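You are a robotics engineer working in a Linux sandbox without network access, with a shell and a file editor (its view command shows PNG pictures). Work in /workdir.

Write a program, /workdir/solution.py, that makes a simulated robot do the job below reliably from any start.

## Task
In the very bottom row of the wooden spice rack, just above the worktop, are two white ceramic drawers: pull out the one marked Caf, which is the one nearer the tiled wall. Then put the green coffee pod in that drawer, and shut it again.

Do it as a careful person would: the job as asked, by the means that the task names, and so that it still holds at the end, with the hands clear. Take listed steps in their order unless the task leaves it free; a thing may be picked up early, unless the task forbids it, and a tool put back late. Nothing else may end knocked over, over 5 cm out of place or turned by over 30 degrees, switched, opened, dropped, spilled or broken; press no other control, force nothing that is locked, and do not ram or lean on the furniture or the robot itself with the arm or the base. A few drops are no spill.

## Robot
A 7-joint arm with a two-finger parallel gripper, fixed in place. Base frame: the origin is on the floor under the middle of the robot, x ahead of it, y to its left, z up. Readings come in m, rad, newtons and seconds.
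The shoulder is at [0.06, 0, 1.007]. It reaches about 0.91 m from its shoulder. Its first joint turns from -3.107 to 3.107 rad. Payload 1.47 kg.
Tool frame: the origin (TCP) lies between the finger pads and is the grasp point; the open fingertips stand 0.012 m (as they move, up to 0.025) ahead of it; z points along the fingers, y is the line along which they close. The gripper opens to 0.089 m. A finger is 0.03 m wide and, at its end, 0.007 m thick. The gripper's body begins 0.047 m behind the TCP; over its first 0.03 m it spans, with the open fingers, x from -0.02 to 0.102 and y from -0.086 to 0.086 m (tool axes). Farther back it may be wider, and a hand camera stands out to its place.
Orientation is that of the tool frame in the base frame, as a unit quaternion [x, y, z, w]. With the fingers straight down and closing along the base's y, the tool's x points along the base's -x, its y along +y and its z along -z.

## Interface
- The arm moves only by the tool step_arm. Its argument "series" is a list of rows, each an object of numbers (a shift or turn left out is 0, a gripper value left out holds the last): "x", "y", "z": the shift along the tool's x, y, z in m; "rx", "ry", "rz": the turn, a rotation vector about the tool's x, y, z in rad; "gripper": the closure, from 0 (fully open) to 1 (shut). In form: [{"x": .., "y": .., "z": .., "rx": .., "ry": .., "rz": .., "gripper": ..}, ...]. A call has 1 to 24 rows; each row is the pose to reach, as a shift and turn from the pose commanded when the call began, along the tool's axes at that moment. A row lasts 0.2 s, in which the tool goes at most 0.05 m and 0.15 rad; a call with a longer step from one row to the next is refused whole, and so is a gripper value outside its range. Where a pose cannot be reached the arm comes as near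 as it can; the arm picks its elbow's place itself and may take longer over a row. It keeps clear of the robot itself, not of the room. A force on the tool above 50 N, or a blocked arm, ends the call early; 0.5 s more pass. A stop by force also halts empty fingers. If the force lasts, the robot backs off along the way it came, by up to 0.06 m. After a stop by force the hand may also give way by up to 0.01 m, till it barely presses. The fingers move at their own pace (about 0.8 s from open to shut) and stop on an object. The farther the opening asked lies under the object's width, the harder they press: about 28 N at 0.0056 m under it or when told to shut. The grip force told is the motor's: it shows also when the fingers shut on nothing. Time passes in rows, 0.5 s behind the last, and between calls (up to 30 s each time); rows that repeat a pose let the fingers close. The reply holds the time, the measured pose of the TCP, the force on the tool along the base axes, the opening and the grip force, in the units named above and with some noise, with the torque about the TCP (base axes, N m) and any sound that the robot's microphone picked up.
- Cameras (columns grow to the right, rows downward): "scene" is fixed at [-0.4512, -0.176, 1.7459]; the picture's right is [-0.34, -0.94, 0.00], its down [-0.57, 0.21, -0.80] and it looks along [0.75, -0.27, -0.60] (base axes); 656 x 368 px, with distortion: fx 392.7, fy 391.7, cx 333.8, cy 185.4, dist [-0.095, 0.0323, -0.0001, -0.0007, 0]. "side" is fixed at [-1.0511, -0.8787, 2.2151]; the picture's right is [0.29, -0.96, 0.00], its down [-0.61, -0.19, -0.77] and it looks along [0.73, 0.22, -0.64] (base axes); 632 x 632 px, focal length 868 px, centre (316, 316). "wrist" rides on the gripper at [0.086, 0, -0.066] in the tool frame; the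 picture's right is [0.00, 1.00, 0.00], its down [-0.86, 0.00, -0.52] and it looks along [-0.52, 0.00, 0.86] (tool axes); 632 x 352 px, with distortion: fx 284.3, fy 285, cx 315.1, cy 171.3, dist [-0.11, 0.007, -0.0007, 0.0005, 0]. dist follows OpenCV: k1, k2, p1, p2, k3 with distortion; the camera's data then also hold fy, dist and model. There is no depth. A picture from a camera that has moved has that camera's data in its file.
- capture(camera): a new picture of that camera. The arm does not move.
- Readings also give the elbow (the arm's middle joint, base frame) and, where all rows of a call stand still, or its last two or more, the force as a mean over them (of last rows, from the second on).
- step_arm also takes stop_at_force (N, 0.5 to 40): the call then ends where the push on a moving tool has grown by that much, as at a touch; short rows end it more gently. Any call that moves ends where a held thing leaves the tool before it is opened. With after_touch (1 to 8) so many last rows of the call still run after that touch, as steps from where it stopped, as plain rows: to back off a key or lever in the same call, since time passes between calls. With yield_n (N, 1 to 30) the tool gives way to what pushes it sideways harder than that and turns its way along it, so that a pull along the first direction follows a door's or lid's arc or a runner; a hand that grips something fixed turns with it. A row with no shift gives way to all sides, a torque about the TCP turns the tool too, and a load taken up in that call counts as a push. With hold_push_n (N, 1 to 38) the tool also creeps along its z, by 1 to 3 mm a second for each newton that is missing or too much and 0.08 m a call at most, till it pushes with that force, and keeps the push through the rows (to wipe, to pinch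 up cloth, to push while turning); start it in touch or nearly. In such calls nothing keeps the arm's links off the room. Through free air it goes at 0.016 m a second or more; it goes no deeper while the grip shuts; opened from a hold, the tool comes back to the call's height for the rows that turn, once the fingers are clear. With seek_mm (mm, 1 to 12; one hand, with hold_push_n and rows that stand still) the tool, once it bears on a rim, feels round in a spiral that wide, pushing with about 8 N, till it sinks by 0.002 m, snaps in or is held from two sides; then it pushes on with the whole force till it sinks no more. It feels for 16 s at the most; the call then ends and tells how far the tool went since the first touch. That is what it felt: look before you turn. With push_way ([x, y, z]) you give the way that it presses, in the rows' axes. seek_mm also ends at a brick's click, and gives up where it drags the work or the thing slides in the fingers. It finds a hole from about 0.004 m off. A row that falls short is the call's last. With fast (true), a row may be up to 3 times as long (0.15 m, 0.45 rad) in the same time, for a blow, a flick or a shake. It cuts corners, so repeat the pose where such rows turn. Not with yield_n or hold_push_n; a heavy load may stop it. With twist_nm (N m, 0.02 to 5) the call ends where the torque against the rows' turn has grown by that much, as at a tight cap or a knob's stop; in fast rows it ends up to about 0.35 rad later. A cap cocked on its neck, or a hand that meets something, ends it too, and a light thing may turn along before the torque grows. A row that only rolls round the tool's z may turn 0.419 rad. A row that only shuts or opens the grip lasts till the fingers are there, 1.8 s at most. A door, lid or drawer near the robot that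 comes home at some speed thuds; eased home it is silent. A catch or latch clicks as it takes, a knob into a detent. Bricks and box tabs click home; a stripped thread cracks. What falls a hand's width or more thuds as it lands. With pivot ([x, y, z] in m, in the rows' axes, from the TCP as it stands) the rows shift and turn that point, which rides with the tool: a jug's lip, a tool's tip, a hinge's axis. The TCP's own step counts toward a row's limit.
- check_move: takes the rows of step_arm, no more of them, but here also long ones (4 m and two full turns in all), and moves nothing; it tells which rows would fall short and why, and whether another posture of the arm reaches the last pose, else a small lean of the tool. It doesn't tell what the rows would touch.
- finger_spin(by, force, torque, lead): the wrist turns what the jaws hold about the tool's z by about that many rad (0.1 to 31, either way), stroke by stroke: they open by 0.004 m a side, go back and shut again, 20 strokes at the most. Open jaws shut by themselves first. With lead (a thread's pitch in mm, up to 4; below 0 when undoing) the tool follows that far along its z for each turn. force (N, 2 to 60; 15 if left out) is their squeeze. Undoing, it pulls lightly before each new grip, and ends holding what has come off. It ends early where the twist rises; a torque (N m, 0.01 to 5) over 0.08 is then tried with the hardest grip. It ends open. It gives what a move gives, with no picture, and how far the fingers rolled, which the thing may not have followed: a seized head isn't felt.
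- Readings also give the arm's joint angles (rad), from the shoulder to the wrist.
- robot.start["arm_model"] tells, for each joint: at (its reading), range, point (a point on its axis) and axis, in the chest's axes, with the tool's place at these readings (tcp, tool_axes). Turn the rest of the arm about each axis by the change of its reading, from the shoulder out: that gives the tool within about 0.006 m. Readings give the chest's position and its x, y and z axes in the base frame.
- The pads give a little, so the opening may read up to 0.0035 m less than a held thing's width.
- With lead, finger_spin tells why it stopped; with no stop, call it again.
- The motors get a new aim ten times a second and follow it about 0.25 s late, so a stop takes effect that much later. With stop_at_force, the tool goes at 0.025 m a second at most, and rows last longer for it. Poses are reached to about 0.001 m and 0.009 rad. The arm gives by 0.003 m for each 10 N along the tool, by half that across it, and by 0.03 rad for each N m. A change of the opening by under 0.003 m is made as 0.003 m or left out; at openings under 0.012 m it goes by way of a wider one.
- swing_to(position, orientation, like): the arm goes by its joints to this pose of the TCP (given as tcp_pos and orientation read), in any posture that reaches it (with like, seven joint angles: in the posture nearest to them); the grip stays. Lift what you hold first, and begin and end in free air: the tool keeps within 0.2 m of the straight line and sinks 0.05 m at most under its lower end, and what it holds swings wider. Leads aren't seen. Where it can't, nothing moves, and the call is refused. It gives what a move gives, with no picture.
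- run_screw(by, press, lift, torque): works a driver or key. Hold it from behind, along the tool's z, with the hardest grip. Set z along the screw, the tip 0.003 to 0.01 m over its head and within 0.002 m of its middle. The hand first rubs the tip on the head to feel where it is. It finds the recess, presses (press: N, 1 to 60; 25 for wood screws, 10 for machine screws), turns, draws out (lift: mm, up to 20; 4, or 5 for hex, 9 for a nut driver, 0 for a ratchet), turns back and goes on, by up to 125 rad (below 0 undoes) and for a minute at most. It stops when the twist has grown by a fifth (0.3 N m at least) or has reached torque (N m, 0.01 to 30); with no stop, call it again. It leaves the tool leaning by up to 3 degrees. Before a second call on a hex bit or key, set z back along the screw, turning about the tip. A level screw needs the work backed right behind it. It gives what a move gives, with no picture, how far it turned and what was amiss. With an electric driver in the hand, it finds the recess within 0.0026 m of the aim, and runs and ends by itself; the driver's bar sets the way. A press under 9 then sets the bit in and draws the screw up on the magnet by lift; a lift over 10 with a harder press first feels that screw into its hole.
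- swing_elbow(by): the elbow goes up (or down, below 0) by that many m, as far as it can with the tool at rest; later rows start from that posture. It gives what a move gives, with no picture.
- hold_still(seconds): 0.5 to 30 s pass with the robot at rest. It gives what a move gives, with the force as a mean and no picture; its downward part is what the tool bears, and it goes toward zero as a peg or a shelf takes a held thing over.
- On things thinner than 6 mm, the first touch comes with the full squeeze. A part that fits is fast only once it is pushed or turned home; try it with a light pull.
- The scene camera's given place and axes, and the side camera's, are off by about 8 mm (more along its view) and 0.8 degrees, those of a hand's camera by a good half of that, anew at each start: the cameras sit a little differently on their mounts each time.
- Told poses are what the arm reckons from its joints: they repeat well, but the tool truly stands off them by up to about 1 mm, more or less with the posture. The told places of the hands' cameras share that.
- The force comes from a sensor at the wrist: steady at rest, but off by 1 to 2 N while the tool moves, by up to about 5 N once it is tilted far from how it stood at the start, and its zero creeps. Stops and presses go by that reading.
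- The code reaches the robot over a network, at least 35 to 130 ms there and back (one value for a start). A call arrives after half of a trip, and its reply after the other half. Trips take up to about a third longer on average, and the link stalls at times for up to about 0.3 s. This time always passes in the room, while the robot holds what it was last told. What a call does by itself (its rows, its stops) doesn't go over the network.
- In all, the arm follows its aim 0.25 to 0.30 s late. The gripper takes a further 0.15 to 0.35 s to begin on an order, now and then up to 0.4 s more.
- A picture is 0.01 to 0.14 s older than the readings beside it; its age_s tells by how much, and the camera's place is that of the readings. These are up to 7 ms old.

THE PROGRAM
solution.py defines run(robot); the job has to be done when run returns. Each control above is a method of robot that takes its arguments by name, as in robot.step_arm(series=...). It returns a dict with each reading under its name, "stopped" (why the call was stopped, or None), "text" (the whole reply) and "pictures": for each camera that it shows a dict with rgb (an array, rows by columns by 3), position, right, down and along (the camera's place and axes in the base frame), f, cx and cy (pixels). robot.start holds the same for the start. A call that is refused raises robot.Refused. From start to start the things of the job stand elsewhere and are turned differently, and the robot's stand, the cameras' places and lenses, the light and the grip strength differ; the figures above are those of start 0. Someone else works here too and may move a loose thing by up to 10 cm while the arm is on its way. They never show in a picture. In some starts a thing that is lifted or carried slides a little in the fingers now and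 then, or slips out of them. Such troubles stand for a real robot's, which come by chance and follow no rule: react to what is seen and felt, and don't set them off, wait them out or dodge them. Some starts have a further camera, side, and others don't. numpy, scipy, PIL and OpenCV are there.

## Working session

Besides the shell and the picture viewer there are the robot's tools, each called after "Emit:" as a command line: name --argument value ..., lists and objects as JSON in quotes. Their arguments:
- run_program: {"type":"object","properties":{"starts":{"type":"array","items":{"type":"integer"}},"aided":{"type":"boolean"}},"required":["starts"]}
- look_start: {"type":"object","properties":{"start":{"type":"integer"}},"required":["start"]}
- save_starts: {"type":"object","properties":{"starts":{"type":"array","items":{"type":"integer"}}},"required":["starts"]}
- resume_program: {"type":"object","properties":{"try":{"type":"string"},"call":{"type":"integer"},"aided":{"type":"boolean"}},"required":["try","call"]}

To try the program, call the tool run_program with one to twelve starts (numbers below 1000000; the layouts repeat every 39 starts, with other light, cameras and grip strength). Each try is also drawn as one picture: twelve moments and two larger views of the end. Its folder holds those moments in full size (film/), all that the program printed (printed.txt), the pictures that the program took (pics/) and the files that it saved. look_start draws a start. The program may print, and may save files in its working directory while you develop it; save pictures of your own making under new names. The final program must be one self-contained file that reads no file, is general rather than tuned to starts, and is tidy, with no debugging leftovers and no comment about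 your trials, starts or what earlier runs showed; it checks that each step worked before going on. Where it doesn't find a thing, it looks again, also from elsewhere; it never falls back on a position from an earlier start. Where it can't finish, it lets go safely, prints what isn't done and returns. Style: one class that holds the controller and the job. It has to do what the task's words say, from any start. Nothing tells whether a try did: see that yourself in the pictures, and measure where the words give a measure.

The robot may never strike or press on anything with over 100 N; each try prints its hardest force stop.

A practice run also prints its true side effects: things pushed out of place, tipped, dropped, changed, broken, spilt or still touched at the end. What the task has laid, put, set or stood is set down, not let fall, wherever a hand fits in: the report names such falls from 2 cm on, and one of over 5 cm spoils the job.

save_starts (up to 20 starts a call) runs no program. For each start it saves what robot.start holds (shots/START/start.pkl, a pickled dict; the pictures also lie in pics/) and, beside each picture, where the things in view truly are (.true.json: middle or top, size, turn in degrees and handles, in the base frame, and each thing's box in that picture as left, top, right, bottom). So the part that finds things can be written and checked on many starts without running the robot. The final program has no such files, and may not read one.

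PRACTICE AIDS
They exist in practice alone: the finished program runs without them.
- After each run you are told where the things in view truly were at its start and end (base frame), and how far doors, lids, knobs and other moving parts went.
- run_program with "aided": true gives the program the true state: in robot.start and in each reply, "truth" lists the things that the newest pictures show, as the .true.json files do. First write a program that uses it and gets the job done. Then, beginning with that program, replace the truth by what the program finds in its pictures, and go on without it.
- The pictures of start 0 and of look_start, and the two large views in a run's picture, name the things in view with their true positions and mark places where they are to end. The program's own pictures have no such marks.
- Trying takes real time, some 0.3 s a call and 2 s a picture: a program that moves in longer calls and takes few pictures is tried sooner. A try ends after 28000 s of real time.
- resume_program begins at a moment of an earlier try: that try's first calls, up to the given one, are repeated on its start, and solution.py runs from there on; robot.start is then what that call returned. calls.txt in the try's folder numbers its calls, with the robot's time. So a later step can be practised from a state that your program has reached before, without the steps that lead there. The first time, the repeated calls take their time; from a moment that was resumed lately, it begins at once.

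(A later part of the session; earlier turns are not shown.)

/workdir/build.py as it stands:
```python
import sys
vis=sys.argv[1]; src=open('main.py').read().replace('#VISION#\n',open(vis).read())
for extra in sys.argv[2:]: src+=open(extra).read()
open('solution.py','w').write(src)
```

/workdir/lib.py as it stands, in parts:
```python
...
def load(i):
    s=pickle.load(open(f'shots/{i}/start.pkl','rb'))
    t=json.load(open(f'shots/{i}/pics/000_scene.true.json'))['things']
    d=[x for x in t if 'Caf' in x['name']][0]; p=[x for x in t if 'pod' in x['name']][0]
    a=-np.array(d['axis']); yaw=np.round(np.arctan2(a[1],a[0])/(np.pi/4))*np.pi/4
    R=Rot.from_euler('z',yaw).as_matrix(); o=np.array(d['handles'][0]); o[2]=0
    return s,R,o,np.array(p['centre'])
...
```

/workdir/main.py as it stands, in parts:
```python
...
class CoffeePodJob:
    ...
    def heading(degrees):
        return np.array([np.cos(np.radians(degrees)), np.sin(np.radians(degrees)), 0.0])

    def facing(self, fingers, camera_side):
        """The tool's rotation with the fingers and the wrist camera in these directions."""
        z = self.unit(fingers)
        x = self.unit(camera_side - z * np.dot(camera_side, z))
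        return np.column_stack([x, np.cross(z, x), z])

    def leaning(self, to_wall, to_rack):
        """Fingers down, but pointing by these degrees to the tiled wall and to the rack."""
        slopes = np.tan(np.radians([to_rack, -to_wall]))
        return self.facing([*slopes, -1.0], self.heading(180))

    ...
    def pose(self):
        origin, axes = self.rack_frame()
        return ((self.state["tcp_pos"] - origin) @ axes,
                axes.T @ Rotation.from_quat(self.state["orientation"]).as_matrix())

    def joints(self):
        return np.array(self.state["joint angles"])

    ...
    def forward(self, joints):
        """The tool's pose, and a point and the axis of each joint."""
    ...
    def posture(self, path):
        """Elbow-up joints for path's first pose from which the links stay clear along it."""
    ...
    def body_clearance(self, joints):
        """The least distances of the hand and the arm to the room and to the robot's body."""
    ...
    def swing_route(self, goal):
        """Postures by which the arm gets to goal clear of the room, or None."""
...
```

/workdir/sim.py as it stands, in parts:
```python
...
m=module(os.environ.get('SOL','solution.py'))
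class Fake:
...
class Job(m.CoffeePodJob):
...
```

```bash
cd /workdir && ls runs | tail -30; cat runs/020_start102/log.txt; cat runs/020_start102/printed.txt; ls runs/020_start102 runs/020_start102/pics; head -c 5000 runs/020_start86/log.txt; cat sim.py; cat t32.py; cat lib.py
```

```text
014_start8
015_start8
016_start1
016_start12
016_start39
016_start42
016_start44
016_start48
016_start59
016_start60
016_start61
016_start64
016_start65
016_start68
017_start47
017_start68
018_start68
019_start68
020_start102
020_start107
020_start141
020_start146
020_start80
020_start82
020_start86
020_start89
020_start92
020_start94
020_start97
020_start99
## match_rack_near (np.float64(0.9243967058586832), array([0.1901, 0.7801, 2.3562])) travel 0.0000 cpu 0.1
## find_rack None travel 0.0000 cpu 1.0
swing t=1.1 p=[-0.1916  0.4591  1.3187] z=[-0. -0. -1.] F=[ 0.1  0.2 -0.1] gap=0.0887 q=[ 0.7  0.7  2.4  1.  -0.8  2.5 -0.7] ->False 
swing t=1.1 p=[-0.1916  0.4591  1.3187] z=[-0. -0. -1.] F=[ 0.1  0.2 -0.1] gap=0.0887 q=[ 0.7  0.7  2.4  1.  -0.8  2.5 -0.7] ->False 
swing t=1.1 p=[-0.1916  0.4591  1.3187] z=[-0. -0. -1.] F=[ 0.1  0.2 -0.1] gap=0.0887 q=[ 0.7  0.7  2.4  1.  -0.8  2.5 -0.7] ->False 
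grip t=5.5 p=[-0.1916  0.4591  1.3187] z=[-0. -0. -1.] F=[-0.   0.1  0. ] gap=0.0887 q=[ 0.7  0.7  2.4  1.  -0.8  2.5 -0.7] ->None 
! swing 1.1 [-0.1916  0.4591  1.3187] False 
! swing 1.1 [-0.1916  0.4591  1.3187] False 
! swing 1.1 [-0.1916  0.4591  1.3187] False 
Stopped because the bottom drawers were not recognised from near. Not done: pulling out the drawer, putting the pod in it, shutting the drawer.
runs/020_start102:
calls.txt
film
film.png
log.txt
look_01_find_rack.pkl
pics
printed.txt
solution.py

runs/020_start102/pics:
000_scene.json
000_scene.png
000_side.json
000_side.png
000_wrist.json
000_wrist.png
002_scene.json
002_scene.png
## match_rack_near (np.float64(0.9425800000193439), array([ 0.3449, -0.6999, -0.0262])) travel 0.0000 cpu 0.1
## find_rack None travel 0.0000 cpu 0.8
swing t=9.7 p=[-0.17    0.11    1.2101] z=[ 0.42 -0.52 -0.74] F=[ 0.2  0.2 -0.5] gap=0.0888 q=[-1.1 -0.  -0.4  1.7  0.5  0.9  1.4] ->False 
swing t=17.6 p=[-0.1804  0.1502  1.17  ] z=[ 0.94 -0.34  0.  ] F=[-0.2  0.7 -0.2] gap=0.0888 q=[ 0.1 -1.  -1.3  2.1  0.8  0.6 -1.8] ->False 
swing t=24.4 p=[-0.2203  0.17    1.2201] z=[ 0.53 -0.36 -0.77] F=[-0.2  0.1 -0.6] gap=0.0888 q=[-1.7 -0.1  0.1  1.6  0.6  1.3  1.3] ->True 
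## match_rack_near (np.float64(0.9529512228354486), array([ 0.3099, -0.6899,  0.    ])) travel 0.0000 cpu 0.4
## fit_rack 0.9479166666666666 travel 0.0000 cpu 0.0
swing t=30.1 p=[-0.0972  0.0563  1.0649] z=[ 0.87 -0.5  -0.  ] F=[-0.7  0.4 -1. ] gap=0.0888 q=[-1.6  0.4  0.   1.9  1.9  1.2 -0.7] ->True 
## fit_rack 0.9235294117647059 travel 0.0000 cpu 0.0
swing t=35.2 p=[-0.2604  0.2003  1.2502] z=[ 0.   -0.5  -0.86] F=[-0.5 -0.4 -0.3] gap=0.0888 q=[-1.5 -0.2 -0.   1.7 -0.   1.2  0. ] ->True 
## fit_rack 0.9392712550607287 travel 0.0000 cpu 0.1
## survey_rack None travel 0.0000 cpu 0.8
grip t=37.5 p=[-0.261   0.1979  1.2497] z=[ 0.01 -0.5  -0.86] F=[-0.4 -0.4 -0.4] gap=0.0888 q=[-1.5 -0.2 -0.   1.7 -0.   1.2  0. ] ->None 
swing t=38.4 p=[-0.26    0.1998  1.2496] z=[ 0.   -0.5  -0.86] F=[-0.4 -0.4 -0.1] gap=0.0888 q=[-1.5 -0.2 -0.   1.7 -0.   1.2  0. ] ->True 
## spot_pod [-0.0854  0.0303] travel 0.0000 cpu 0.0
## find_pod [-0.0854  0.0303] travel 0.0000 cpu 0.1
## plan_grasp None travel 0.0000 cpu 0.0
grip t=41.0 p=[-0.2601  0.1997  1.2497] z=[-0.   -0.51 -0.86] F=[-0.5 -0.5 -0.1] gap=0.06 q=[-1.5 -0.2 -0.   1.7 -0.   1.2  0. ] ->None 
## plan_grasp (150, -10) travel 0.0000 cpu 0.1
swing t=46.3 p=[-0.0998  0.0384  1.0312] z=[ 0.15 -0.09 -0.99] F=[-0.4 -0.1  0.1] gap=0.06 q=[-1.4  0.7 -0.   0.9  0.1  1.4  2.3] ->True 
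## spot_pod [-0.0856  0.0302] travel 0.0000 cpu 0.0
glide t=49.0 p=[-0.0926  0.035   0.9893] z=[ 0.15 -0.09 -0.99] F=[-0.4 -0.4  0. ] gap=0.06 q=[-1.3  0.7 -0.   1.   0.2  1.3  2.3] ->True 
glide t=51.2 p=[-0.0875  0.0314  0.9531] z=[ 0.15 -0.09 -0.99] F=[-0.3 -0.4 -0.3] gap=0.06 q=[-1.3  0.7 -0.   1.1  0.2  1.2  2.3] ->True 
## spot_pod [-0.0829  0.0286] travel 0.0000 cpu 0.0
grip t=54.1 p=[-0.0876  0.0314  0.9531] z=[ 0.15 -0.09 -0.99] F=[-0.3 -0.2 -0.3] gap=0.0324 q=[-1.3  0.7 -0.   1.1  0.2  1.2  2.3] ->None 
glide t=56.4 p=[-0.0994  0.0385  1.0318] z=[ 0.15 -0.09 -0.99] F=[-0.5 -0.2 -0.4] gap=0.0324 q=[-1.3  0.7 -0.1  0.9  0.2  1.4  2.3] ->True 
## pick (150, -10) travel 0.0000 cpu 0.1
swing t=59.4 p=[-0.234   0.2289  1.0317] z=[ 0.15 -0.09 -0.98] F=[-0.1 -0.3 -0.1] gap=0.032 q=[-1.4 -0.1 -0.2  2.   0.2  1.2  2. ] ->True 
glide t=60.7 p=[-0.2273  0.224   0.9844] z=[ 0.15 -0.09 -0.98] F=[-0.3  0.2 -0.1] gap=0.032 q=[-1.4 -0.1 -0.2  2.1  0.2  1.   2. ] ->True 
glide t=63.4 p=[-0.2219  0.2215  0.954 ] z=[ 0.15 -0.09 -0.98] F=[-0.3 -0.6  0.1] gap=0.032 q=[-1.4 -0.  -0.2  2.1  0.2  0.9  2. ] ->False stopped in row 9: the force on the tool changed by as much as was asked; the commanded pos
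grip t=64.6 p=[-0.2219  0.2215  0.954 ] z=[ 0.15 -0.09 -0.98] F=[-0.4 -0.7 -0.3] gap=0.0416 q=[-1.4 -0.  -0.2  2.1  0.2  0.9  2. ] ->None 
glide t=66.1 p=[-0.235   0.2279  1.032 ] z=[ 0.15 -0.08 -0.98] F=[-0.5 -0.7 -0.1] gap=0.0416 q=[-1.4 -0.1 -0.2  2.   0.1  1.2  2. ] ->True 
grip t=67.8 p=[-0.2346  0.228   1.0318] z=[ 0.15 -0.08 -0.98] F=[-0.5 -0.3 -0.3] gap=0.0888 q=[-1.4 -0.1 -0.2  2.   0.1  1.2  2. ] ->None 
swing t=72.7 p=[-0.2599  0.2001  1.2502] z=[ 0.   -0.5  -0.87] F=[ 0.  -0.1 -0.8] gap=0.0888 q=[-1.5 -0.2 -0.   1.7 -0.   1.2  0. ] ->True 
## spot_pod [-0.2189  0.2197] travel 0.0000 cpu 0.0
## find_pod [-0.2189  0.2197] travel 0.0000 cpu 0.1
## plan_grasp (195, 0) travel 0.0000 cpu 0.1
grip t=75.0 p=[-0.2601  0.2     1.2499] z=[-0.   -0.5  -0.87] F=[-0.4 -0.1 -0.7] gap=0.0888 q=[-1.5 -0.2 -0.   1.7 -0.   1.2  0. ] ->None 
swing t=78.9 p=[-0.0629  0.0361  1.0656] z=[ 0.87 -0.5  -0.  ] F=[-0.6  0.9 -1.1] gap=0.0888 q=[-1.6  0.4  0.   1.8  1.9  1.1 -0.7] ->True 
glide t=79.8 p=[-0.0626  0.0362  1.0661] z=[ 0.87 -0.5  -0.  ] F=[-0.6  0.8 -0.3] gap=0.0888 q=[-1.6  0.4  0.   1.8  1.9  1.1 -0.7] ->True 
## drawer_travel -0.0009999999999999922 travel 0.0000 cpu 0.1
## measure_travel None travel 0.0000 cpu 0.1
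grip t=82.7 p=[-0.0627  0.0362  1.066 ] z=[ 0.87 -0.5  -0.  ] F=[-0.6  0.8 -0.5] gap=0.04 q=[-1.6  0.4  0.   1.8  1.9  1.1 -0.7] ->None 
glide t=84.6 p=[-0.0375  0.0212  1.0661] z=[ 0.87 -0.5  -0.  ] F=[-0.3  0.7 -0.3] gap=0.04 q=[-1.5  0.5  0.   1.7  1.9  1.1 -0.7] ->True 
glide t=86.8 p=[-0.0111  0.0057  1.0667] z=[ 0.87 -0.5  -0.  ] F=[-0.5  0.5 -0.7] gap=0.04 q=[-1.5  0.5  0.   1.6  1.9  1.  -0.7] ->True 
grip t=89.0 p=[-0.0111  0.0057  1.0658] z=[ 0.87 -0.5  -0.  ] F=[-0.1  1.  -0.5] gap=0.0172 q=[-1.5  0.5  0.   1.6  1.9  1.  -0.7] ->None 
glide t=92.7 p=[-0.0801  0.0057  1.0659] z=[ 0.87 -0.5  -0.  ] F=[ 0.5  0.6 -0.4] gap=0.0172 q=[-1."""Kinematic run of the whole job with perfect vision."""
from lib import *
import importlib.util,sys,time,os; os.environ["FAKE"]="1"
from fake import module
m=module(os.environ.get('SOL','solution.py'))
class Fake:
    class Refused(Exception): pass
    def __init__(s,i,pod=None,shoulder=None,yaw=None):
        s.start,s.R,s.o,s.pod=load(i)
        if pod is None: pod=((s.pod-s.o)@s.R)[:2]
        s.q=np.array(s.start['joint angles'])
        if shoulder is not None:
            old=np.arctan2(s.R[1,0],s.R[0,0]); s.R=Rot.from_euler('z',yaw,degrees=True).as_matrix(); s.o=np.array([.06,0,0])-s.R@np.r_[shoulder,0]
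            s.q[0]+=np.radians(yaw)-old; s.start['joint angles']=list(s.q)
        s.pod=s.o+s.R@np.r_[pod,.932]
        s.j=m.CoffeePodJob(s); s.gap=.089; s.trav=0; s.held=None
        s.rack=np.r_[s.o[:2],np.arctan2(s.R[1,0],s.R[0,0])]; s.log=[]; s.n=0; s.mast=9; s.rad=0
        s.start.update(s.rd())
    def rd(s,stop=None):
        (p,R),P,A=s.j.forward(s.q)
        s.mast=min(s.mast,min(np.linalg.norm((P[3]+A[3]*t)[:2]-(-.09,.195)) for t in np.linspace(.05,-.1,7)))
        return {'tcp_pos':list(p),'orientation':list(Rot.from_matrix(R).as_quat()),'joint angles':list(s.q),'finger_gap':s.gap,'stopped':stop,'text':'','clock':0,'contact_force':[0,0,0]}
    def hold_still(s,seconds): return s.rd()
    def swing_to(s,position,orientation,like):
        p0=s.j.forward(s.q)[0][0]; s.rad+=np.abs(s.q-like).max(); s.q=np.array(like); s.n+=1
        if s.held=='pod': s.pod+=np.array(position)-p0
        return s.rd()
    def step_arm(s,series,**k):
        p0,R0=s.j.forward(s.q)[0]
        for r in series:
            if 'gripper' in r:
                s.gap=.089*(1-r['gripper']); s.held=None
                if s.gap<.01:
                    if np.linalg.norm(p0-s.pod)<.035: s.held='pod'; s.gap=.033
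                    elif abs(p0[2]-1.065)<.005: s.held='knob'; s.gap=.015
                continue
            pa=s.j.forward(s.q)[0][0]
            q=s.j.inverse((p0+R0@[r['x'],r['y'],r['z']],R0@Rot.from_rotvec([r['rx'],r['ry'],r['rz']]).as_matrix()),s.q)
            if q is None: s.log.append('short'); return s.rd('short')
            s.q=q; d=s.j.forward(q)[0][0]-pa
            if s.held=='pod': s.pod+=d
            if s.held=='knob':
                t=s.trav-d@s.R[:,0]; s.trav=float(np.clip(t,0,.085))
                if abs(t-s.trav)>1e-5 and 'stop_at_force' in k: return s.rd('force')
        return s.rd()
class Job(m.CoffeePodJob):
    def look(s,camera='wrist'): return None
    def find_rack(s): s.move_frame(s.robot.rack)
    def match_rack_near(s,*a): return 1,s.robot.rack
    def fit_rack(s,p): return 1
    def drawer_travel(s,p): return s.robot.trav
    def spot_pod(s,p,area=None,floor=.92):
        x=(s.robot.pod-s.robot.o)@s.robot.R
        return x[:2] if (x[2]>1)==(floor>1) else None
    def spot_pod_near(s,*a): return s.spot_pod(None)
    def spot_clutter(s,*a): return np.zeros((0,2))
    def swing(s,*p):
        r=super().swing(*p)
        if not r: s.robot.log.append(f'{sys._getframe(1).f_code.co_name}{p[0][0].round(2)}'+('P' if s.posture(p) is None else 'R'))
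        return r
def one(i,**k):
    f=Fake(i,**k); t=time.time(); j=Job(f); j.run()
    print(i,k,'done',j.done,'swings',f.n,'rad %.0f'%f.rad,'mast %.3f'%f.mast,'z %.3f'%j.drawer_path()[-1][0][2],'cpu %.0f'%(time.time()-t),f.log,flush=True)
if __name__=='__main__':
    for i in (map(int,sys.argv[1:]) if sys.argv[1:] else range(30)): one(i)
from sim import *
def loadlook(f):
    d=pickle.load(open(f,'rb')); i=int(f.split('start')[1].split('/')[0])%39
    r=Fake(i); j=m.CoffeePodJob(r); j.rack=d['rack']; j.mount=d.get('mount',np.zeros(6)); j.state=d['state']; j.travel=d['travel']
    return j,j.prepare(d['pic'],'wrist' if d['pic'].get('on_wrist',True) else 'scene'),d
if __name__=='__main__':
  for f in sorted(glob.glob('runs/*/look_*pod_in_drawer.pkl')):
    try: j,p,d=loadlook(f)
    except Exception as e: print(f,e); continue
    p['dark']=-np.log(p['blue']+6); out=[]
    for k in ('green','dark'):
        area=m.DRAWER_AREA
        g,c=j.plan_view(p,k,np.add(area,[[-.05],[.05]]),1.046)
        for rr in ((.03,.045),(.02,.028)):
            sc=np.nan_to_num(j.ring_mean(g,0,.016)-j.ring_mean(g,*rr))*np.all((c>=area[0])&(c<=area[1]),axis=2)
            b=np.unravel_index(sc.argmax(),sc.shape); out+=[k,'%.3f'%sc[b],c[b].round(3)]
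    print(f[5:-18],*out)
import pickle,json,glob,numpy as np,cv2
from scipy.spatial.transform import Rotation as Rot
np.set_printoptions(precision=4,suppress=True,linewidth=200)
def load(i):
    s=pickle.load(open(f'shots/{i}/start.pkl','rb'))
    t=json.load(open(f'shots/{i}/pics/000_scene.true.json'))['things']
    d=[x for x in t if 'Caf' in x['name']][0]; p=[x for x in t if 'pod' in x['name']][0]
    a=-np.array(d['axis']); yaw=np.round(np.arctan2(a[1],a[0])/(np.pi/4))*np.pi/4
    R=Rot.from_euler('z',yaw).as_matrix(); o=np.array(d['handles'][0]); o[2]=0
    return s,R,o,np.array(p['centre'])
def proj(c,P):
    P=np.asarray(P,float)-np.array(c['position'])
    z=P@np.array(c['along']); x=P@np.array(c['right'])/z; y=P@np.array(c['down'])/z
    k1,k2,p1,p2,k3=c.get('dist',[0]*5)
    r2=x*x+y*y; g=1+k1*r2+k2*r2**2+k3*r2**3
    xd=x*g+2*p1*x*y+p2*(r2+2*x*x); yd=y*g+p1*(r2+2*y*y)+2*p2*x*y
    bad=(z<0.01)|(r2>2.5)
    u=np.where(bad,-1e4,c['f']*xd+c['cx']); v=np.where(bad,-1e4,c.get('fy',c['f'])*yd+c['cy'])
    return np.stack([u,v],-1)
def ray(c,uv):
    K=np.array([[c['f'],0,c['cx']],[0,c.get('fy',c['f']),c['cy']],[0,0,1.]])
    p=cv2.undistortPointsIter(np.array(uv,float).reshape(-1,1,2),K,np.array(c.get('dist',[0.]*5),float),None,None,(3,50,1e-9)).reshape(-1,2)
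    d=p[:,:1]*np.array(c['right'])+p[:,1:]*np.array(c['down'])+np.array(c['along'])
    d/=np.linalg.norm(d,axis=1,keepdims=True)
    return d.reshape(np.shape(uv)[:-1]+(3,))
def rect(c,o,a,b,ua,vb):
    U,V=np.meshgrid(ua,vb); P=o+U[...,None]*a+V[...,None]*b
    m=proj(c,P).astype(np.float32)
    return cv2.remap(c['rgb'],m[...,0],m[...,1],cv2.INTER_CUBIC)
def grid(im,ua,vb,step):
    im=im.copy()
    for u in np.arange(np.ceil(min(ua)/step),max(ua)/step)*step:
        k=int(np.argmin(abs(ua-u))); im[:,k]=im[:,k]*0.6+np.array([0,100,100]); cv2.putText(im,f'{u:.2f}',(k+2,12),0,0.35,(0,255,255),1)
    for v in np.arange(np.ceil(min(vb)/step),max(vb)/step)*step:
        k=int(np.argmin(abs(vb-v))); im[k]=im[k]*0.6+np.array([0,100,100]); cv2.putText(im,f'{v:.2f}',(2,k-2),0,0.35,(0,255,255),1)
    return im
def gam(im,g=0.6): return (255*(im/255.)**g).astype(np.uint8)
def pic(d,n,cam='wrist'):
    c=json.load(open(f'{d}/pics/{int(n):03d}_{cam}.json')); c['rgb']=cv2.imread(f'{d}/pics/{int(n):03d}_{cam}.png')[...,::-1].copy(); return c
```

```bash
cd /workdir && python3 build.py vis_real.py && python3 sim.py 102 24 63 103 && cat runs/020_start86/calls.txt | head -40 && cat runs/020_start86/printed.txt; cat fake.py; cat sweep.py
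```

```text
102 {} done 3 swings 31 rad 23 mast 0.130 z 1.094 cpu 2 ['survey_rack[-0.17  0.11  1.21]R']
24 {} done 3 swings 32 rad 24 mast 0.130 z 1.094 cpu 1 []
63 {} done 3 swings 31 rad 23 mast 0.130 z 1.094 cpu 1 []
103 {} done 3 swings 30 rad 21 mast 0.148 z 1.076 cpu 1 []
1 1.1 s hold_still
2 1.2 s capture
3 4.0 s swing_to
4 5.4 s swing_to
5 7.0 s swing_to
6 8.4 s swing_to
7 9.7 s swing_to
8 11.6 s swing_to
9 13.4 s swing_to
10 15.8 s swing_to
11 16.7 s swing_to
12 17.6 s swing_to
13 19.3 s swing_to
14 21.0 s swing_to
15 22.8 s swing_to
16 24.4 s swing_to
17 25.6 s hold_still
18 25.7 s capture
19 28.1 s swing_to
20 30.1 s swing_to
21 31.2 s hold_still
22 31.3 s capture
23 33.3 s swing_to
24 35.2 s swing_to
25 36.4 s hold_still
26 36.5 s capture
27 37.5 s step_arm
28 38.4 s swing_to
29 39.5 s hold_still
30 39.7 s capture
31 41.0 s step_arm
32 42.9 s swing_to
33 44.6 s swing_to
34 46.3 s swing_to
35 47.4 s hold_still
36 47.5 s capture
37 49.0 s step_arm
38 51.2 s step_arm
39 52.4 s hold_still
40 52.5 s capture
! swing 9.7 [-0.17    0.11    1.2101] False 
! swing 17.6 [-0.1804  0.1502  1.17  ] False 
RACK middle [ 0.3988 -0.7   ] yaw -0.00
"""Kinematic stand-in for the robot, to check the planning offline."""
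from lib import *
import importlib.util,sys,time,os; os.environ["FAKE"]="1"
def module(path='solution.py'):
    sp=importlib.util.spec_from_file_location('sol',path); m=importlib.util.module_from_spec(sp); sp.loader.exec_module(m); return m
class Fake:
    class Refused(Exception): pass
    def __init__(s,i,m,pod=None):
        s.start,s.R,s.o,s.pod=load(i)
        if pod is not None: s.pod=s.o+s.R@np.r_[pod,.932]
        s.j=m.CoffeePodJob(s); s.q=np.array(s.start['joint angles']); s.gap=.089; s.trav=0; s.held=None; s.m=m
        s.k=m.CoffeePodJob(s); s.k.rack=np.r_[s.o[:2],np.arctan2(s.R[1,0],s.R[0,0])]
        s.start['truth']=s.truth(); s.minel=9; s.log=[]
    def truth(s):
        return [dict(name='Caf',handles=[list(s.o+[0,0,1.065])],axis=list(-s.R[:,0]),now=s.trav),dict(name='pod',centre=s.pod.copy(),tilt=0)]
    def rd(s,stop=None):
        (p,R),P,_=s.j.forward(s.q); s.minel=min(s.minel,P[3][2])
        return {'tcp_pos':list(p),'orientation':list(Rot.from_matrix(R).as_quat()),'joint angles':list(s.q),'finger_gap':s.gap,'stopped':stop,'text':'','clock':0,'contact_force':[0,0,0],'truth':s.truth()}
    def hold_still(s,seconds): return s.rd()
    def capture(s,camera): return s.rd()
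    def swing_to(s,position,orientation,like):
        p0=s.j.forward(s.q)[0][0]; s.q=np.array(like)
        if s.held=='pod': s.pod+=np.array(position)-p0
        return s.rd()
    def step_arm(s,series,**k):
        p0,R0=s.j.forward(s.q)[0]
        for r in series:
            if 'gripper' in r:
                s.gap=.089*(1-r['gripper']); s.held=None
                if s.gap<.01:
                    if np.linalg.norm(p0-s.pod)<.035: s.held='pod'; s.gap=.033
                    elif abs(p0[2]-1.065)<.005: s.held='knob'; s.gap=.015
                continue
            pa=s.j.forward(s.q)[0][0]
            q=s.j.inverse((p0+R0@[r['x'],r['y'],r['z']],R0@Rot.from_rotvec([r['rx'],r['ry'],r['rz']]).as_matrix()),s.q)
            if q is None: s.log.append('short'); return s.rd('short')
            s.q=q; d=s.j.forward(q)[0][0]-pa
            if s.held=='pod': s.pod+=d
            if s.held=='knob': s.trav=float(np.clip(s.trav-d@s.R[:,0],0,.085))
        return s.rd()
if __name__=='__main__':
    import io,contextlib
    m=module()
    for i in map(int,sys.argv[1:]):
        f=Fake(i,m); b=io.StringIO(); t=time.time(); err=None
        with contextlib.redirect_stdout(b):
            try: m.run(f)
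            except Exception as e: err=repr(e)
        out=b.getvalue()
        if len(sys.argv)==2: print(out)
        print(i,err,'elbow %.2f'%f.minel,f.log,'fails',out.count('->False'),[l[14:-14] for l in out.split('\n') if l.startswith('## plan')],'%.1fs'%(time.time()-t))
from sim import *
import io,contextlib
rng=np.random.default_rng(int(sys.argv[1])); n=int(sys.argv[2]); bad=0
stands=[((-.212,.75),0),((-.362,.6),0),((-.262,.7),0),((-.279,.657),45),((-.272,.64),90),((-.23,.657),45),((-.322,.69),90),((-.312,.7),0),((-.28,.707),45),((-.465,.657),135),((-.33,.658),45)]
for k in range(n):
    sh,yaw=stands[rng.integers(len(stands))]
    if len(sys.argv)>3: sh=(rng.uniform(-.47,-.2),rng.uniform(.6,.75)); yaw=int(rng.choice([0,45,90,135]))
    while True:
        pod=np.array([rng.uniform(-.58,0.0),rng.uniform(-.06,.395)])
        if not(pod[0]<-.2 and pod[1]<.03): break
    b=io.StringIO()
    with contextlib.redirect_stdout(b): one(int(rng.integers(30)),pod=pod.round(3),shoulder=np.round(sh,3),yaw=yaw)
    t=b.getvalue()
    if 'done 3' not in t or 'pick' in t or 'slide' in t or 'short' in t or 'put_in' in t: bad+=1; print(t.replace('\n',' ').replace('array','')[:400].replace('Not done: pulling out the drawer, putting the pod in it, shutting the drawer.',''),flush=True)
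print('bad',bad,'of',n)
```

View /workdir/runs/020_start102/pics/000_side.png

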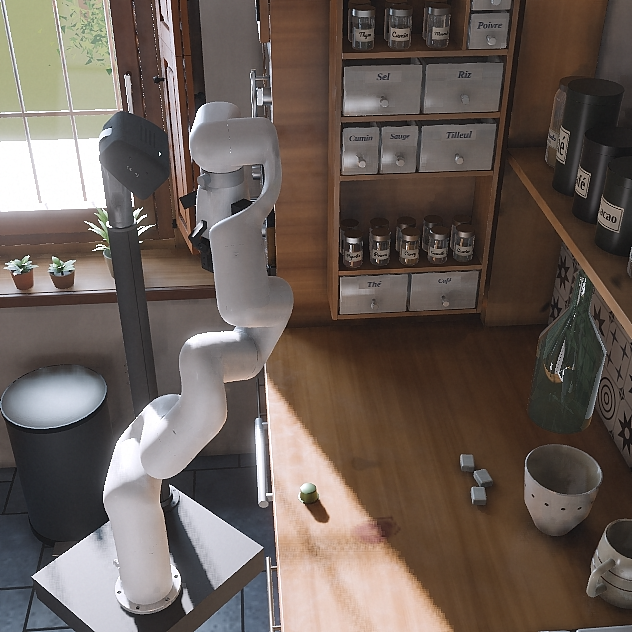

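```bash
cd /workdir && cat > t40.py <<'E'
from sim import *
f=Fake(102); j=Job(f); j.rack=np.array([0.1901, 0.7801, 2.3562]); print(f.rack)
views=((np.array([-0.17, 0.11, 1.21]), j.leaning(35, 30)),(np.array([-0.18, 0.15, 1.17]), j.facing(j.heading(-20), m.UP)),(np.array([-0.22, 0.17, 1.22]), j.leaning(25, 35)))
print(j.joints(), j.body_clearance(j.joints()), j.joint_range.T)
for v in views:
    g=j.posture([v]); print(g, None if g is None else j.body_clearance(g))
    if g is not None:
        t=time.time()
        for s in np.linspace(0,1,11): print('   ',j.body_clearance(j.joints()*(1-s)+g*s), j.forward(j.joints()*(1-s)+g*s)[0][0])
        print(time.time()-t)
d=pickle.load(open('runs/020_start86/look_01_find_rack.pkl','rb'))
f=Fake(8); j=Job(f); j.rack=np.array([0.3449, -0.6999, -0.0262]); j.state=d['state']; print(j.joints())
for v in views:
    g=j.posture([v]); print(g, None if g is None else j.body_clearance(g)); print(np.array(j.swing_route(g)))
E
python3 t40.py
```

```text
[0.196  0.793  2.3562]
[ 0.714  0.675  2.361  0.979 -0.831  2.508 -0.667] [0.2    0.0142] [[-3.0543 -2.0246 -3.0543 -0.0524 -3.0543 -1.6581 -3.0543]
 [ 3.0543  2.0595  3.0543  3.1591  3.0543  3.1067  3.0543]]
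[ 1.2402 -0.0457  0.      1.7173  0.2291  0.7601  1.7761] [0.1456 0.0729]
    [0.2    0.0142] [-0.1917  0.4584  1.3183]
    [ 0.1683 -0.0157] [-0.1295  0.4757  1.2873]
    [ 0.1036 -0.0282] [-0.0778  0.4825  1.2487]
    [ 0.0563 -0.0195] [-0.0373  0.4762  1.208 ]
    [0.037  0.0094] [-0.0085  0.4553  1.1706]
    [0.0433 0.022 ] [0.0082 0.4196 1.1416]
    [0.0146 0.0253] [0.0116 0.3699 1.1253]
    [0.0179 0.0349] [-0.0008  0.3089  1.1244]
    [-0.0095  0.0505] [-0.0326  0.2407  1.14  ]
    [0.0692 0.06  ] [-0.0879  0.1718  1.1702]
    [0.1456 0.0729] [-0.17  0.11  1.21]
0.005764484405517578
[ 0.9828 -0.12    0.0001  2.1835  1.8509  1.0954 -2.1319] [0.162  0.0832]
    [0.2    0.0142] [-0.1917  0.4584  1.3183]
    [ 0.1927 -0.024 ] [-0.1464  0.5118  1.2783]
    [ 0.1478 -0.035 ] [-0.1137  0.5565  1.2313]
    [ 0.1051 -0.0032] [-0.0875  0.5888  1.1879]
    [0.0837 0.0225] [-0.0601  0.6035  1.1543]
    [0.0899 0.0301] [-0.0277  0.5932  1.1324]
    [0.0589 0.0422] [0.0045 0.5499 1.1224]
    [0.0651 0.0575] [0.0219 0.4708 1.1241]
    [0.0149 0.0613] [0.0053 0.3635 1.1364]
    [0.0635 0.0699] [-0.061   0.2475  1.155 ]
    [0.162  0.0832] [-0.18  0.15  1.17]
0.005782127380371094
[ 1.1038 -0.2106  0.0001  1.8013  0.4844  1.022   1.617 ] [0.1892 0.0946]
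    [0.2    0.0142] [-0.1917  0.4584  1.3183]
    [ 0.178  -0.0229] [-0.1385  0.4823  1.2865]
    [ 0.1221 -0.0389] [-0.0962  0.4944  1.2467]
    [ 0.0791 -0.0319] [-0.065   0.4927  1.2051]
    [ 0.064  -0.0035] [-0.0448  0.4763  1.1679]
    [0.0759 0.0116] [-0.035   0.4456  1.1401]
    [0.0418 0.016 ] [-0.0366  0.4017  1.1258]
    [0.0614 0.0283] [-0.0517  0.347   1.1276]
    [0.0395 0.0467] [-0.0843  0.2857  1.1462]
    [0.1199 0.0653] [-0.1391  0.2241  1.1791]
    [0.1892 0.0946] [-0.22  0.17  1.22]
0.0053253173828125
[-0.606 -0.305 -0.016  1.25  -0.005  2.197  2.52 ]
[-1.4885 -0.0265  0.      1.6638  0.4842  0.9151  1.3558] [0.1456 0.1437]
[[-0.606  -0.305  -0.016   1.25   -0.005   2.197   2.52  ]
 [-0.7105 -0.1605 -0.6821  1.2587 -0.1112  2.0064  1.7109]
 [-1.4885 -0.0265  0.      1.6638  0.4842  0.9151  1.3558]]
[ 0.1625 -1.4065 -1.2818  2.1321 -0.026   0.4498 -1.2164] [0.0694 0.1462]
[[-0.606  -0.305  -0.016   1.25   -0.005   2.197   2.52  ]
 [ 0.1625 -1.4065 -1.2818  2.1321 -0.026   0.4498 -1.2164]]
[-1.6792 -0.0974  0.      1.6449  0.6302  1.2727  1.2693] [0.1893 0.1034]
[[-0.606  -0.305  -0.016   1.25   -0.005   2.197   2.52  ]
 [-0.7105 -0.1605 -0.6821  1.2587 -0.1112  2.0064  1.7109]
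 [-1.6792 -0.0974  0.      1.6449  0.6302  1.2727  1.2693]]
```

```bash
cd /workdir && cat > t41.py <<'E'
from sim import *
ids=sorted((int(x) for x in os.listdir('shots')),key=lambda i:(i%39,i))
for i in ids:
    f=Fake(i); j=Job(f); j.rack=f.rack
    print(i%39,i,'yaw %4.0f'%np.degrees(f.rack[2]),'sh',j.forward(j.joint_zero)[1][1][:2].round(3),'tcp',j.pose()[0].round(2),'q',j.joints().round(1),'room',j.body_clearance(j.joints()).round(3),'pod',((f.pod-f.o)@f.R)[:2].round(2))
E
python3 t41.py
```

```text
0 0 yaw    0 sh [-0.212  0.75 ] tcp [0.01 0.59 1.35] q [-0.5 -0.2 -0.1  1.  -0.   2.3  2.5] room [0.125 0.08 ] pod [-0.28  0.16]
0 39 yaw    0 sh [-0.212  0.75 ] tcp [-0.24  0.43  1.32] q [-1.7 -0.1  0.   1.1  0.   2.2  1.5] room [0.254 0.091] pod [-0.28  0.16]
0 78 yaw    0 sh [-0.212  0.75 ] tcp [-0.14  0.46  1.32] q [-1.2 -0.2 -0.1  1.2 -0.   2.2  1.8] room [0.193 0.074] pod [-0.28  0.16]
1 1 yaw    0 sh [-0.362  0.6  ] tcp [-0.37  0.28  1.32] q [-1.6 -0.2  0.   1.1  0.   2.2  1.5] room [0.273 0.093] pod [-0.22  0.04]
1 40 yaw    0 sh [-0.362  0.6  ] tcp [-0.13  0.47  1.32] q [-0.7 -0.3  0.1  1.3  0.   2.2  2.6] room [0.191 0.051] pod [-0.22  0.04]
1 79 yaw    0 sh [-0.362  0.6  ] tcp [-0.47  0.28  1.32] q [-1.8 -0.1 -0.1  1.  -0.   2.2  1.2] room [0.273 0.082] pod [-0.22  0.04]
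2 2 yaw    0 sh [-0.262  0.7  ] tcp [-0.18  0.41  1.32] q [-1.2 -0.2 -0.1  1.2 -0.   2.2  1.9] room [0.191 0.072] pod [-0.33  0.26]
2 41 yaw    0 sh [-0.262  0.7  ] tcp [-0.14  0.44  1.32] q [-1.  -0.2 -0.1  1.2 -0.   2.2  2. ] room [0.175 0.065] pod [-0.33  0.26]
3 3 yaw    0 sh [-0.362  0.6  ] tcp [-0.12  0.5   1.32] q [-0.7 -0.3  0.2  1.3  0.1  2.2  2.7] room [0.19  0.044] pod [-0.15  0.16]
4 4 yaw   45 sh [-0.279  0.657] tcp [-0.34  0.38  1.32] q [-1.  -0.3 -0.   1.2 -0.   2.2  2.1] room [0.309 0.062] pod [-0.43  0.32]
4 43 yaw   45 sh [-0.279  0.657] tcp [-0.09  0.48  1.32] q [ 1.2 -0.5 -0.6  1.3 -0.3  2.3 -2.7] room [0.17  0.147] pod [-0.43  0.32]
5 5 yaw   90 sh [-0.272  0.64 ] tcp [-0.18  0.39  1.32] q [ 1.4 -0.4 -0.5  1.3 -0.3  2.3 -2.4] room [0.174 0.15 ] pod [-0.24  0.22]
5 44 yaw   90 sh [-0.272  0.64 ] tcp [-0.39  0.4   1.32] q [-0.7 -0.3  0.1  1.3  0.1  2.2  2.6] room [0.304 0.049] pod [-0.24  0.22]
5 83 yaw   90 sh [-0.272  0.64 ] tcp [-0.34  0.39  1.32] q [-0.7 -0.3  0.2  1.3  0.1  2.2  2.7] room [0.289 0.039] pod [-0.24  0.22]
6 6 yaw   45 sh [-0.279  0.657] tcp [-0.04  0.55  1.32] q [ 1.2 -0.4 -0.5  1.3 -0.2  2.2 -2.5] room [0.131 0.152] pod [-0.4   0.27]
6 45 yaw   45 sh [-0.279  0.657] tcp [-0.41  0.39  1.34] q [-1.2 -0.1 -0.   1.  -0.   2.3  1.9] room [0.336 0.087] pod [-0.4   0.27]
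7 7 yaw   45 sh [-0.23   0.657] tcp [-0.25  0.38  1.34] q [-0.9 -0.2  0.   1.1  0.   2.3  2.3] room [0.224 0.072] pod [-0.23  0.3 ]
7 46 yaw   45 sh [-0.23   0.657] tcp [-0.1   0.43  1.32] q [-1.8 -0.6  0.6  1.2  0.5  2.4  2.3] room [0.151 0.048] pod [-0.23  0.3 ]
8 8 yaw    0 sh [-0.262  0.7  ] tcp [-0.41  0.39  1.32] q [-2.  -0.1 -0.1  1.  -0.   2.2  1.1] room [0.339 0.076] pod [-0.09  0.03]
8 47 yaw    0 sh [-0.262  0.7  ] tcp [-0.09  0.48  1.32] q [-0.9 -0.3 -0.   1.2 -0.   2.2  2.2] room [0.161 0.059] pod [-0.09  0.03]
9 9 yaw   45 sh [-0.279  0.657] tcp [-0.3   0.38  1.32] q [-0.9 -0.3  0.   1.2  0.   2.2  2.3] room [0.266 0.057] pod [-0.31  0.38]
10 10 yaw    0 sh [-0.362  0.6  ] tcp [-0.17  0.4   1.32] q [-0.5 -0.3 -0.2  1.2 -0.1  2.2  2.4] room [0.177 0.061] pod [-0.38  0.24]
11 11 yaw    0 sh [-0.362  0.6  ] tcp [-0.46  0.28  1.32] q [-1.8 -0.1 -0.1  1.  -0.   2.2  1.3] room [0.272 0.083] pod [-0.17  0.1 ]
12 12 yaw   90 sh [-0.322  0.69 ] tcp [-0.27  0.43  1.32] q [ 1.5 -0.5 -0.6  1.2 -0.4  2.3 -2.4] room [0.264 0.145] pod [-0.38  0.23]
12 51 yaw   90 sh [-0.322  0.69 ] tcp [-0.34  0.43  1.32] q [-1.7 -0.6  0.6  1.2  0.5  2.4  2.4] room [0.242 0.037] pod [-0.38  0.23]
13 13 yaw    0 sh [-0.362  0.6  ] tcp [-0.45  0.28  1.32] q [-1.8 -0.1 -0.1  1.1 -0.   2.2  1.3] room [0.271 0.084] pod [-0.22  0.19]
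14 14 yaw    0 sh [-0.312  0.7  ] tcp [-0.1   0.53  1.32] q [-0.5 -0.3 -0.1  1.2 -0.   2.2  2.5] room [0.179 0.059] pod [-0.35  0.34]
14 53 yaw    0 sh [-0.312  0.7  ] tcp [-0.36  0.38  1.32] q [-1.7 -0.1  0.   1.1  0.   2.2  1.4] room [0.323 0.09 ] pod [-0.35  0.34]
15 15 yaw   45 sh [-0.279  0.657] tcp [-0.28  0.38  1.34] q [-0.9 -0.2  0.1  1.1  0.   2.3  2.3] room [0.253 0.071] pod [-0.12  0.12]
16 16 yaw    0 sh [-0.362  0.6  ] tcp [-0.12  0.49  1.32] q [-0.6 -0.3  0.1  1.3  0.1  2.2  2.7] room [0.193 0.049] pod [-0.09  0.23]
17 17 yaw   45 sh [-0.28   0.707] tcp [-0.22  0.45  1.32] q [-0.6 -0.3  0.   1.3  0.   2.2  2.6] room [0.244 0.054] pod [-0.4   0.22]
17 56 yaw   45 sh [-0.28   0.707] tcp [-0.13  0.49  1.32] q [-0.8 -0.4  0.3  1.3  0.1  2.2  2.8] room [0.213 0.031] pod [-0.4   0.22]
18 18 yaw   45 sh [-0.279  0.657] tcp [-0.22  0.39  1.32] q [-0.6 -0.3 -0.   1.3  0.   2.2  2.6] room [0.212 0.057] pod [-0.13  0.23]
19 19 yaw    0 sh [-0.362  0.6  ] tcp [-0.19  0.37  1.32] q [-0.9 -0.3 -0.   1.2 -0.   2.2  2.2] room [0.188 0.059] pod [-0.32  0.05]
20 20 yaw   45 sh [-0.23   0.657] tcp [-0.03  0.49  1.32] q [ 1.5 -0.5 -0.6  1.2 -0.4  2.3 -2.5] room [0.109 0.144] pod [-0.41  0.2 ]
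20 59 yaw   45 sh [-0.23   0.657] tcp [-0.28  0.38  1.32] q [-0.9 -0.3 -0.1  1.2 -0.   2.2  2.2] room [0.25 0.06] pod [-0.41  0.2 ]
21 21 yaw    0 sh [-0.262  0.7  ] tcp [-0.19  0.41  1.32] q [-1.3 -0.2 -0.   1.2 -0.   2.2  1.8] room [0.201 0.077] pod [-0.09  0.04]
22 22 yaw    0 sh [-0.362  0.6  ] tcp [-0.33  0.29  1.34] q [-1.1 -0.1 -0.3  0.9 -0.   2.3  1.7] room [0.263 0.099] pod [-0.11  0.35]
23 23 yaw    0 sh [-0.362  0.6  ] tcp [-0.28  0.31  1.32] q [-1.2 -0.2 -0.1  1.2 -0.   2.2  1.9] room [0.224 0.073] pod [-0.11  0.29]
24 24 yaw  135 sh [-0.464  0.657] tcp [-0.6   0.43  1.23] q [ 1.  -0.6 -0.4  1.7 -0.2  2.  -2.6] room [0.274 0.142] pod [-0.43  0.34]
24 63 yaw  135 sh [-0.465  0.657] tcp [-0.25  0.43  1.32] q [ 1.4 -0.2  0.1  1.1  0.   2.2 -1.6] room [0.221 0.   ] pod [-0.43  0.34]
24 102 yaw  135 sh [-0.465  0.657] tcp [-0.2   0.47  1.32] q [ 0.7  0.7  2.4  1.  -0.8  2.5 -0.7] room [0.213 0.014] pod [-0.43  0.34]
25 25 yaw   45 sh [-0.33   0.658] tcp [0.   0.56 1.32] q [ 0.5 -0.1  0.   1.   0.   2.2 -2.6] room [0.097 0.097] pod [-0.1   0.19]
25 64 yaw   45 sh [-0.33   0.657] tcp [-0.37  0.38  1.32] q [-0.8 -0.3 -0.1  1.2 -0.   2.2  2.3] room [0.328 0.059] pod [-0.1   0.19]
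25 103 yaw   45 sh [-0.33   0.657] tcp [-0.15  0.47  1.32] q [ 1.5 -0.6 -0.6  1.2 -0.5  2.4 -2.5] room [0.212 0.14 ] pod [-0.1   0.19]
26 26 yaw   45 sh [-0.279  0.657] tcp [-0.08  0.49  1.32] q [ 1.4 -0.5 -0.6  1.2 -0.4  2.3 -2.5] room [0.16  0.144] pod [-0.5   0.22]
26 65 yaw   45 sh [-0.279  0.657] tcp [-0.27  0.38  1.32] q [-0.5 -0.3 -0.1  1.2 -0.1  2.2  2.4] room [0.247 0.06 ] pod [-0.5   0.22]
27 27 yaw   45 sh [-0.279  0.657] tcp [-0.32  0.38  1.32] q [-0.9 -0.3 -0.   1.2 -0.   2.2  2.2] room [0.283 0.059] pod [-0.23  0.16]
28 28 yaw    0 sh [-0.362  0.6  ] tcp [-0.35  0.29  1.32] q [-1.4 -0.2 -0.1  1.1 -0.   2.2  1.6] room [0.276 0.086] pod [-0.3   0.24]
29 29 yaw    0 sh [-0.362  0.6  ] tcp [-0.33  0.29  1.32] q [-1.3 -0.2 -0.1  1.1 -0.   2.2  1.7] room [0.262 0.079] pod [-0.06  0.  ]
```

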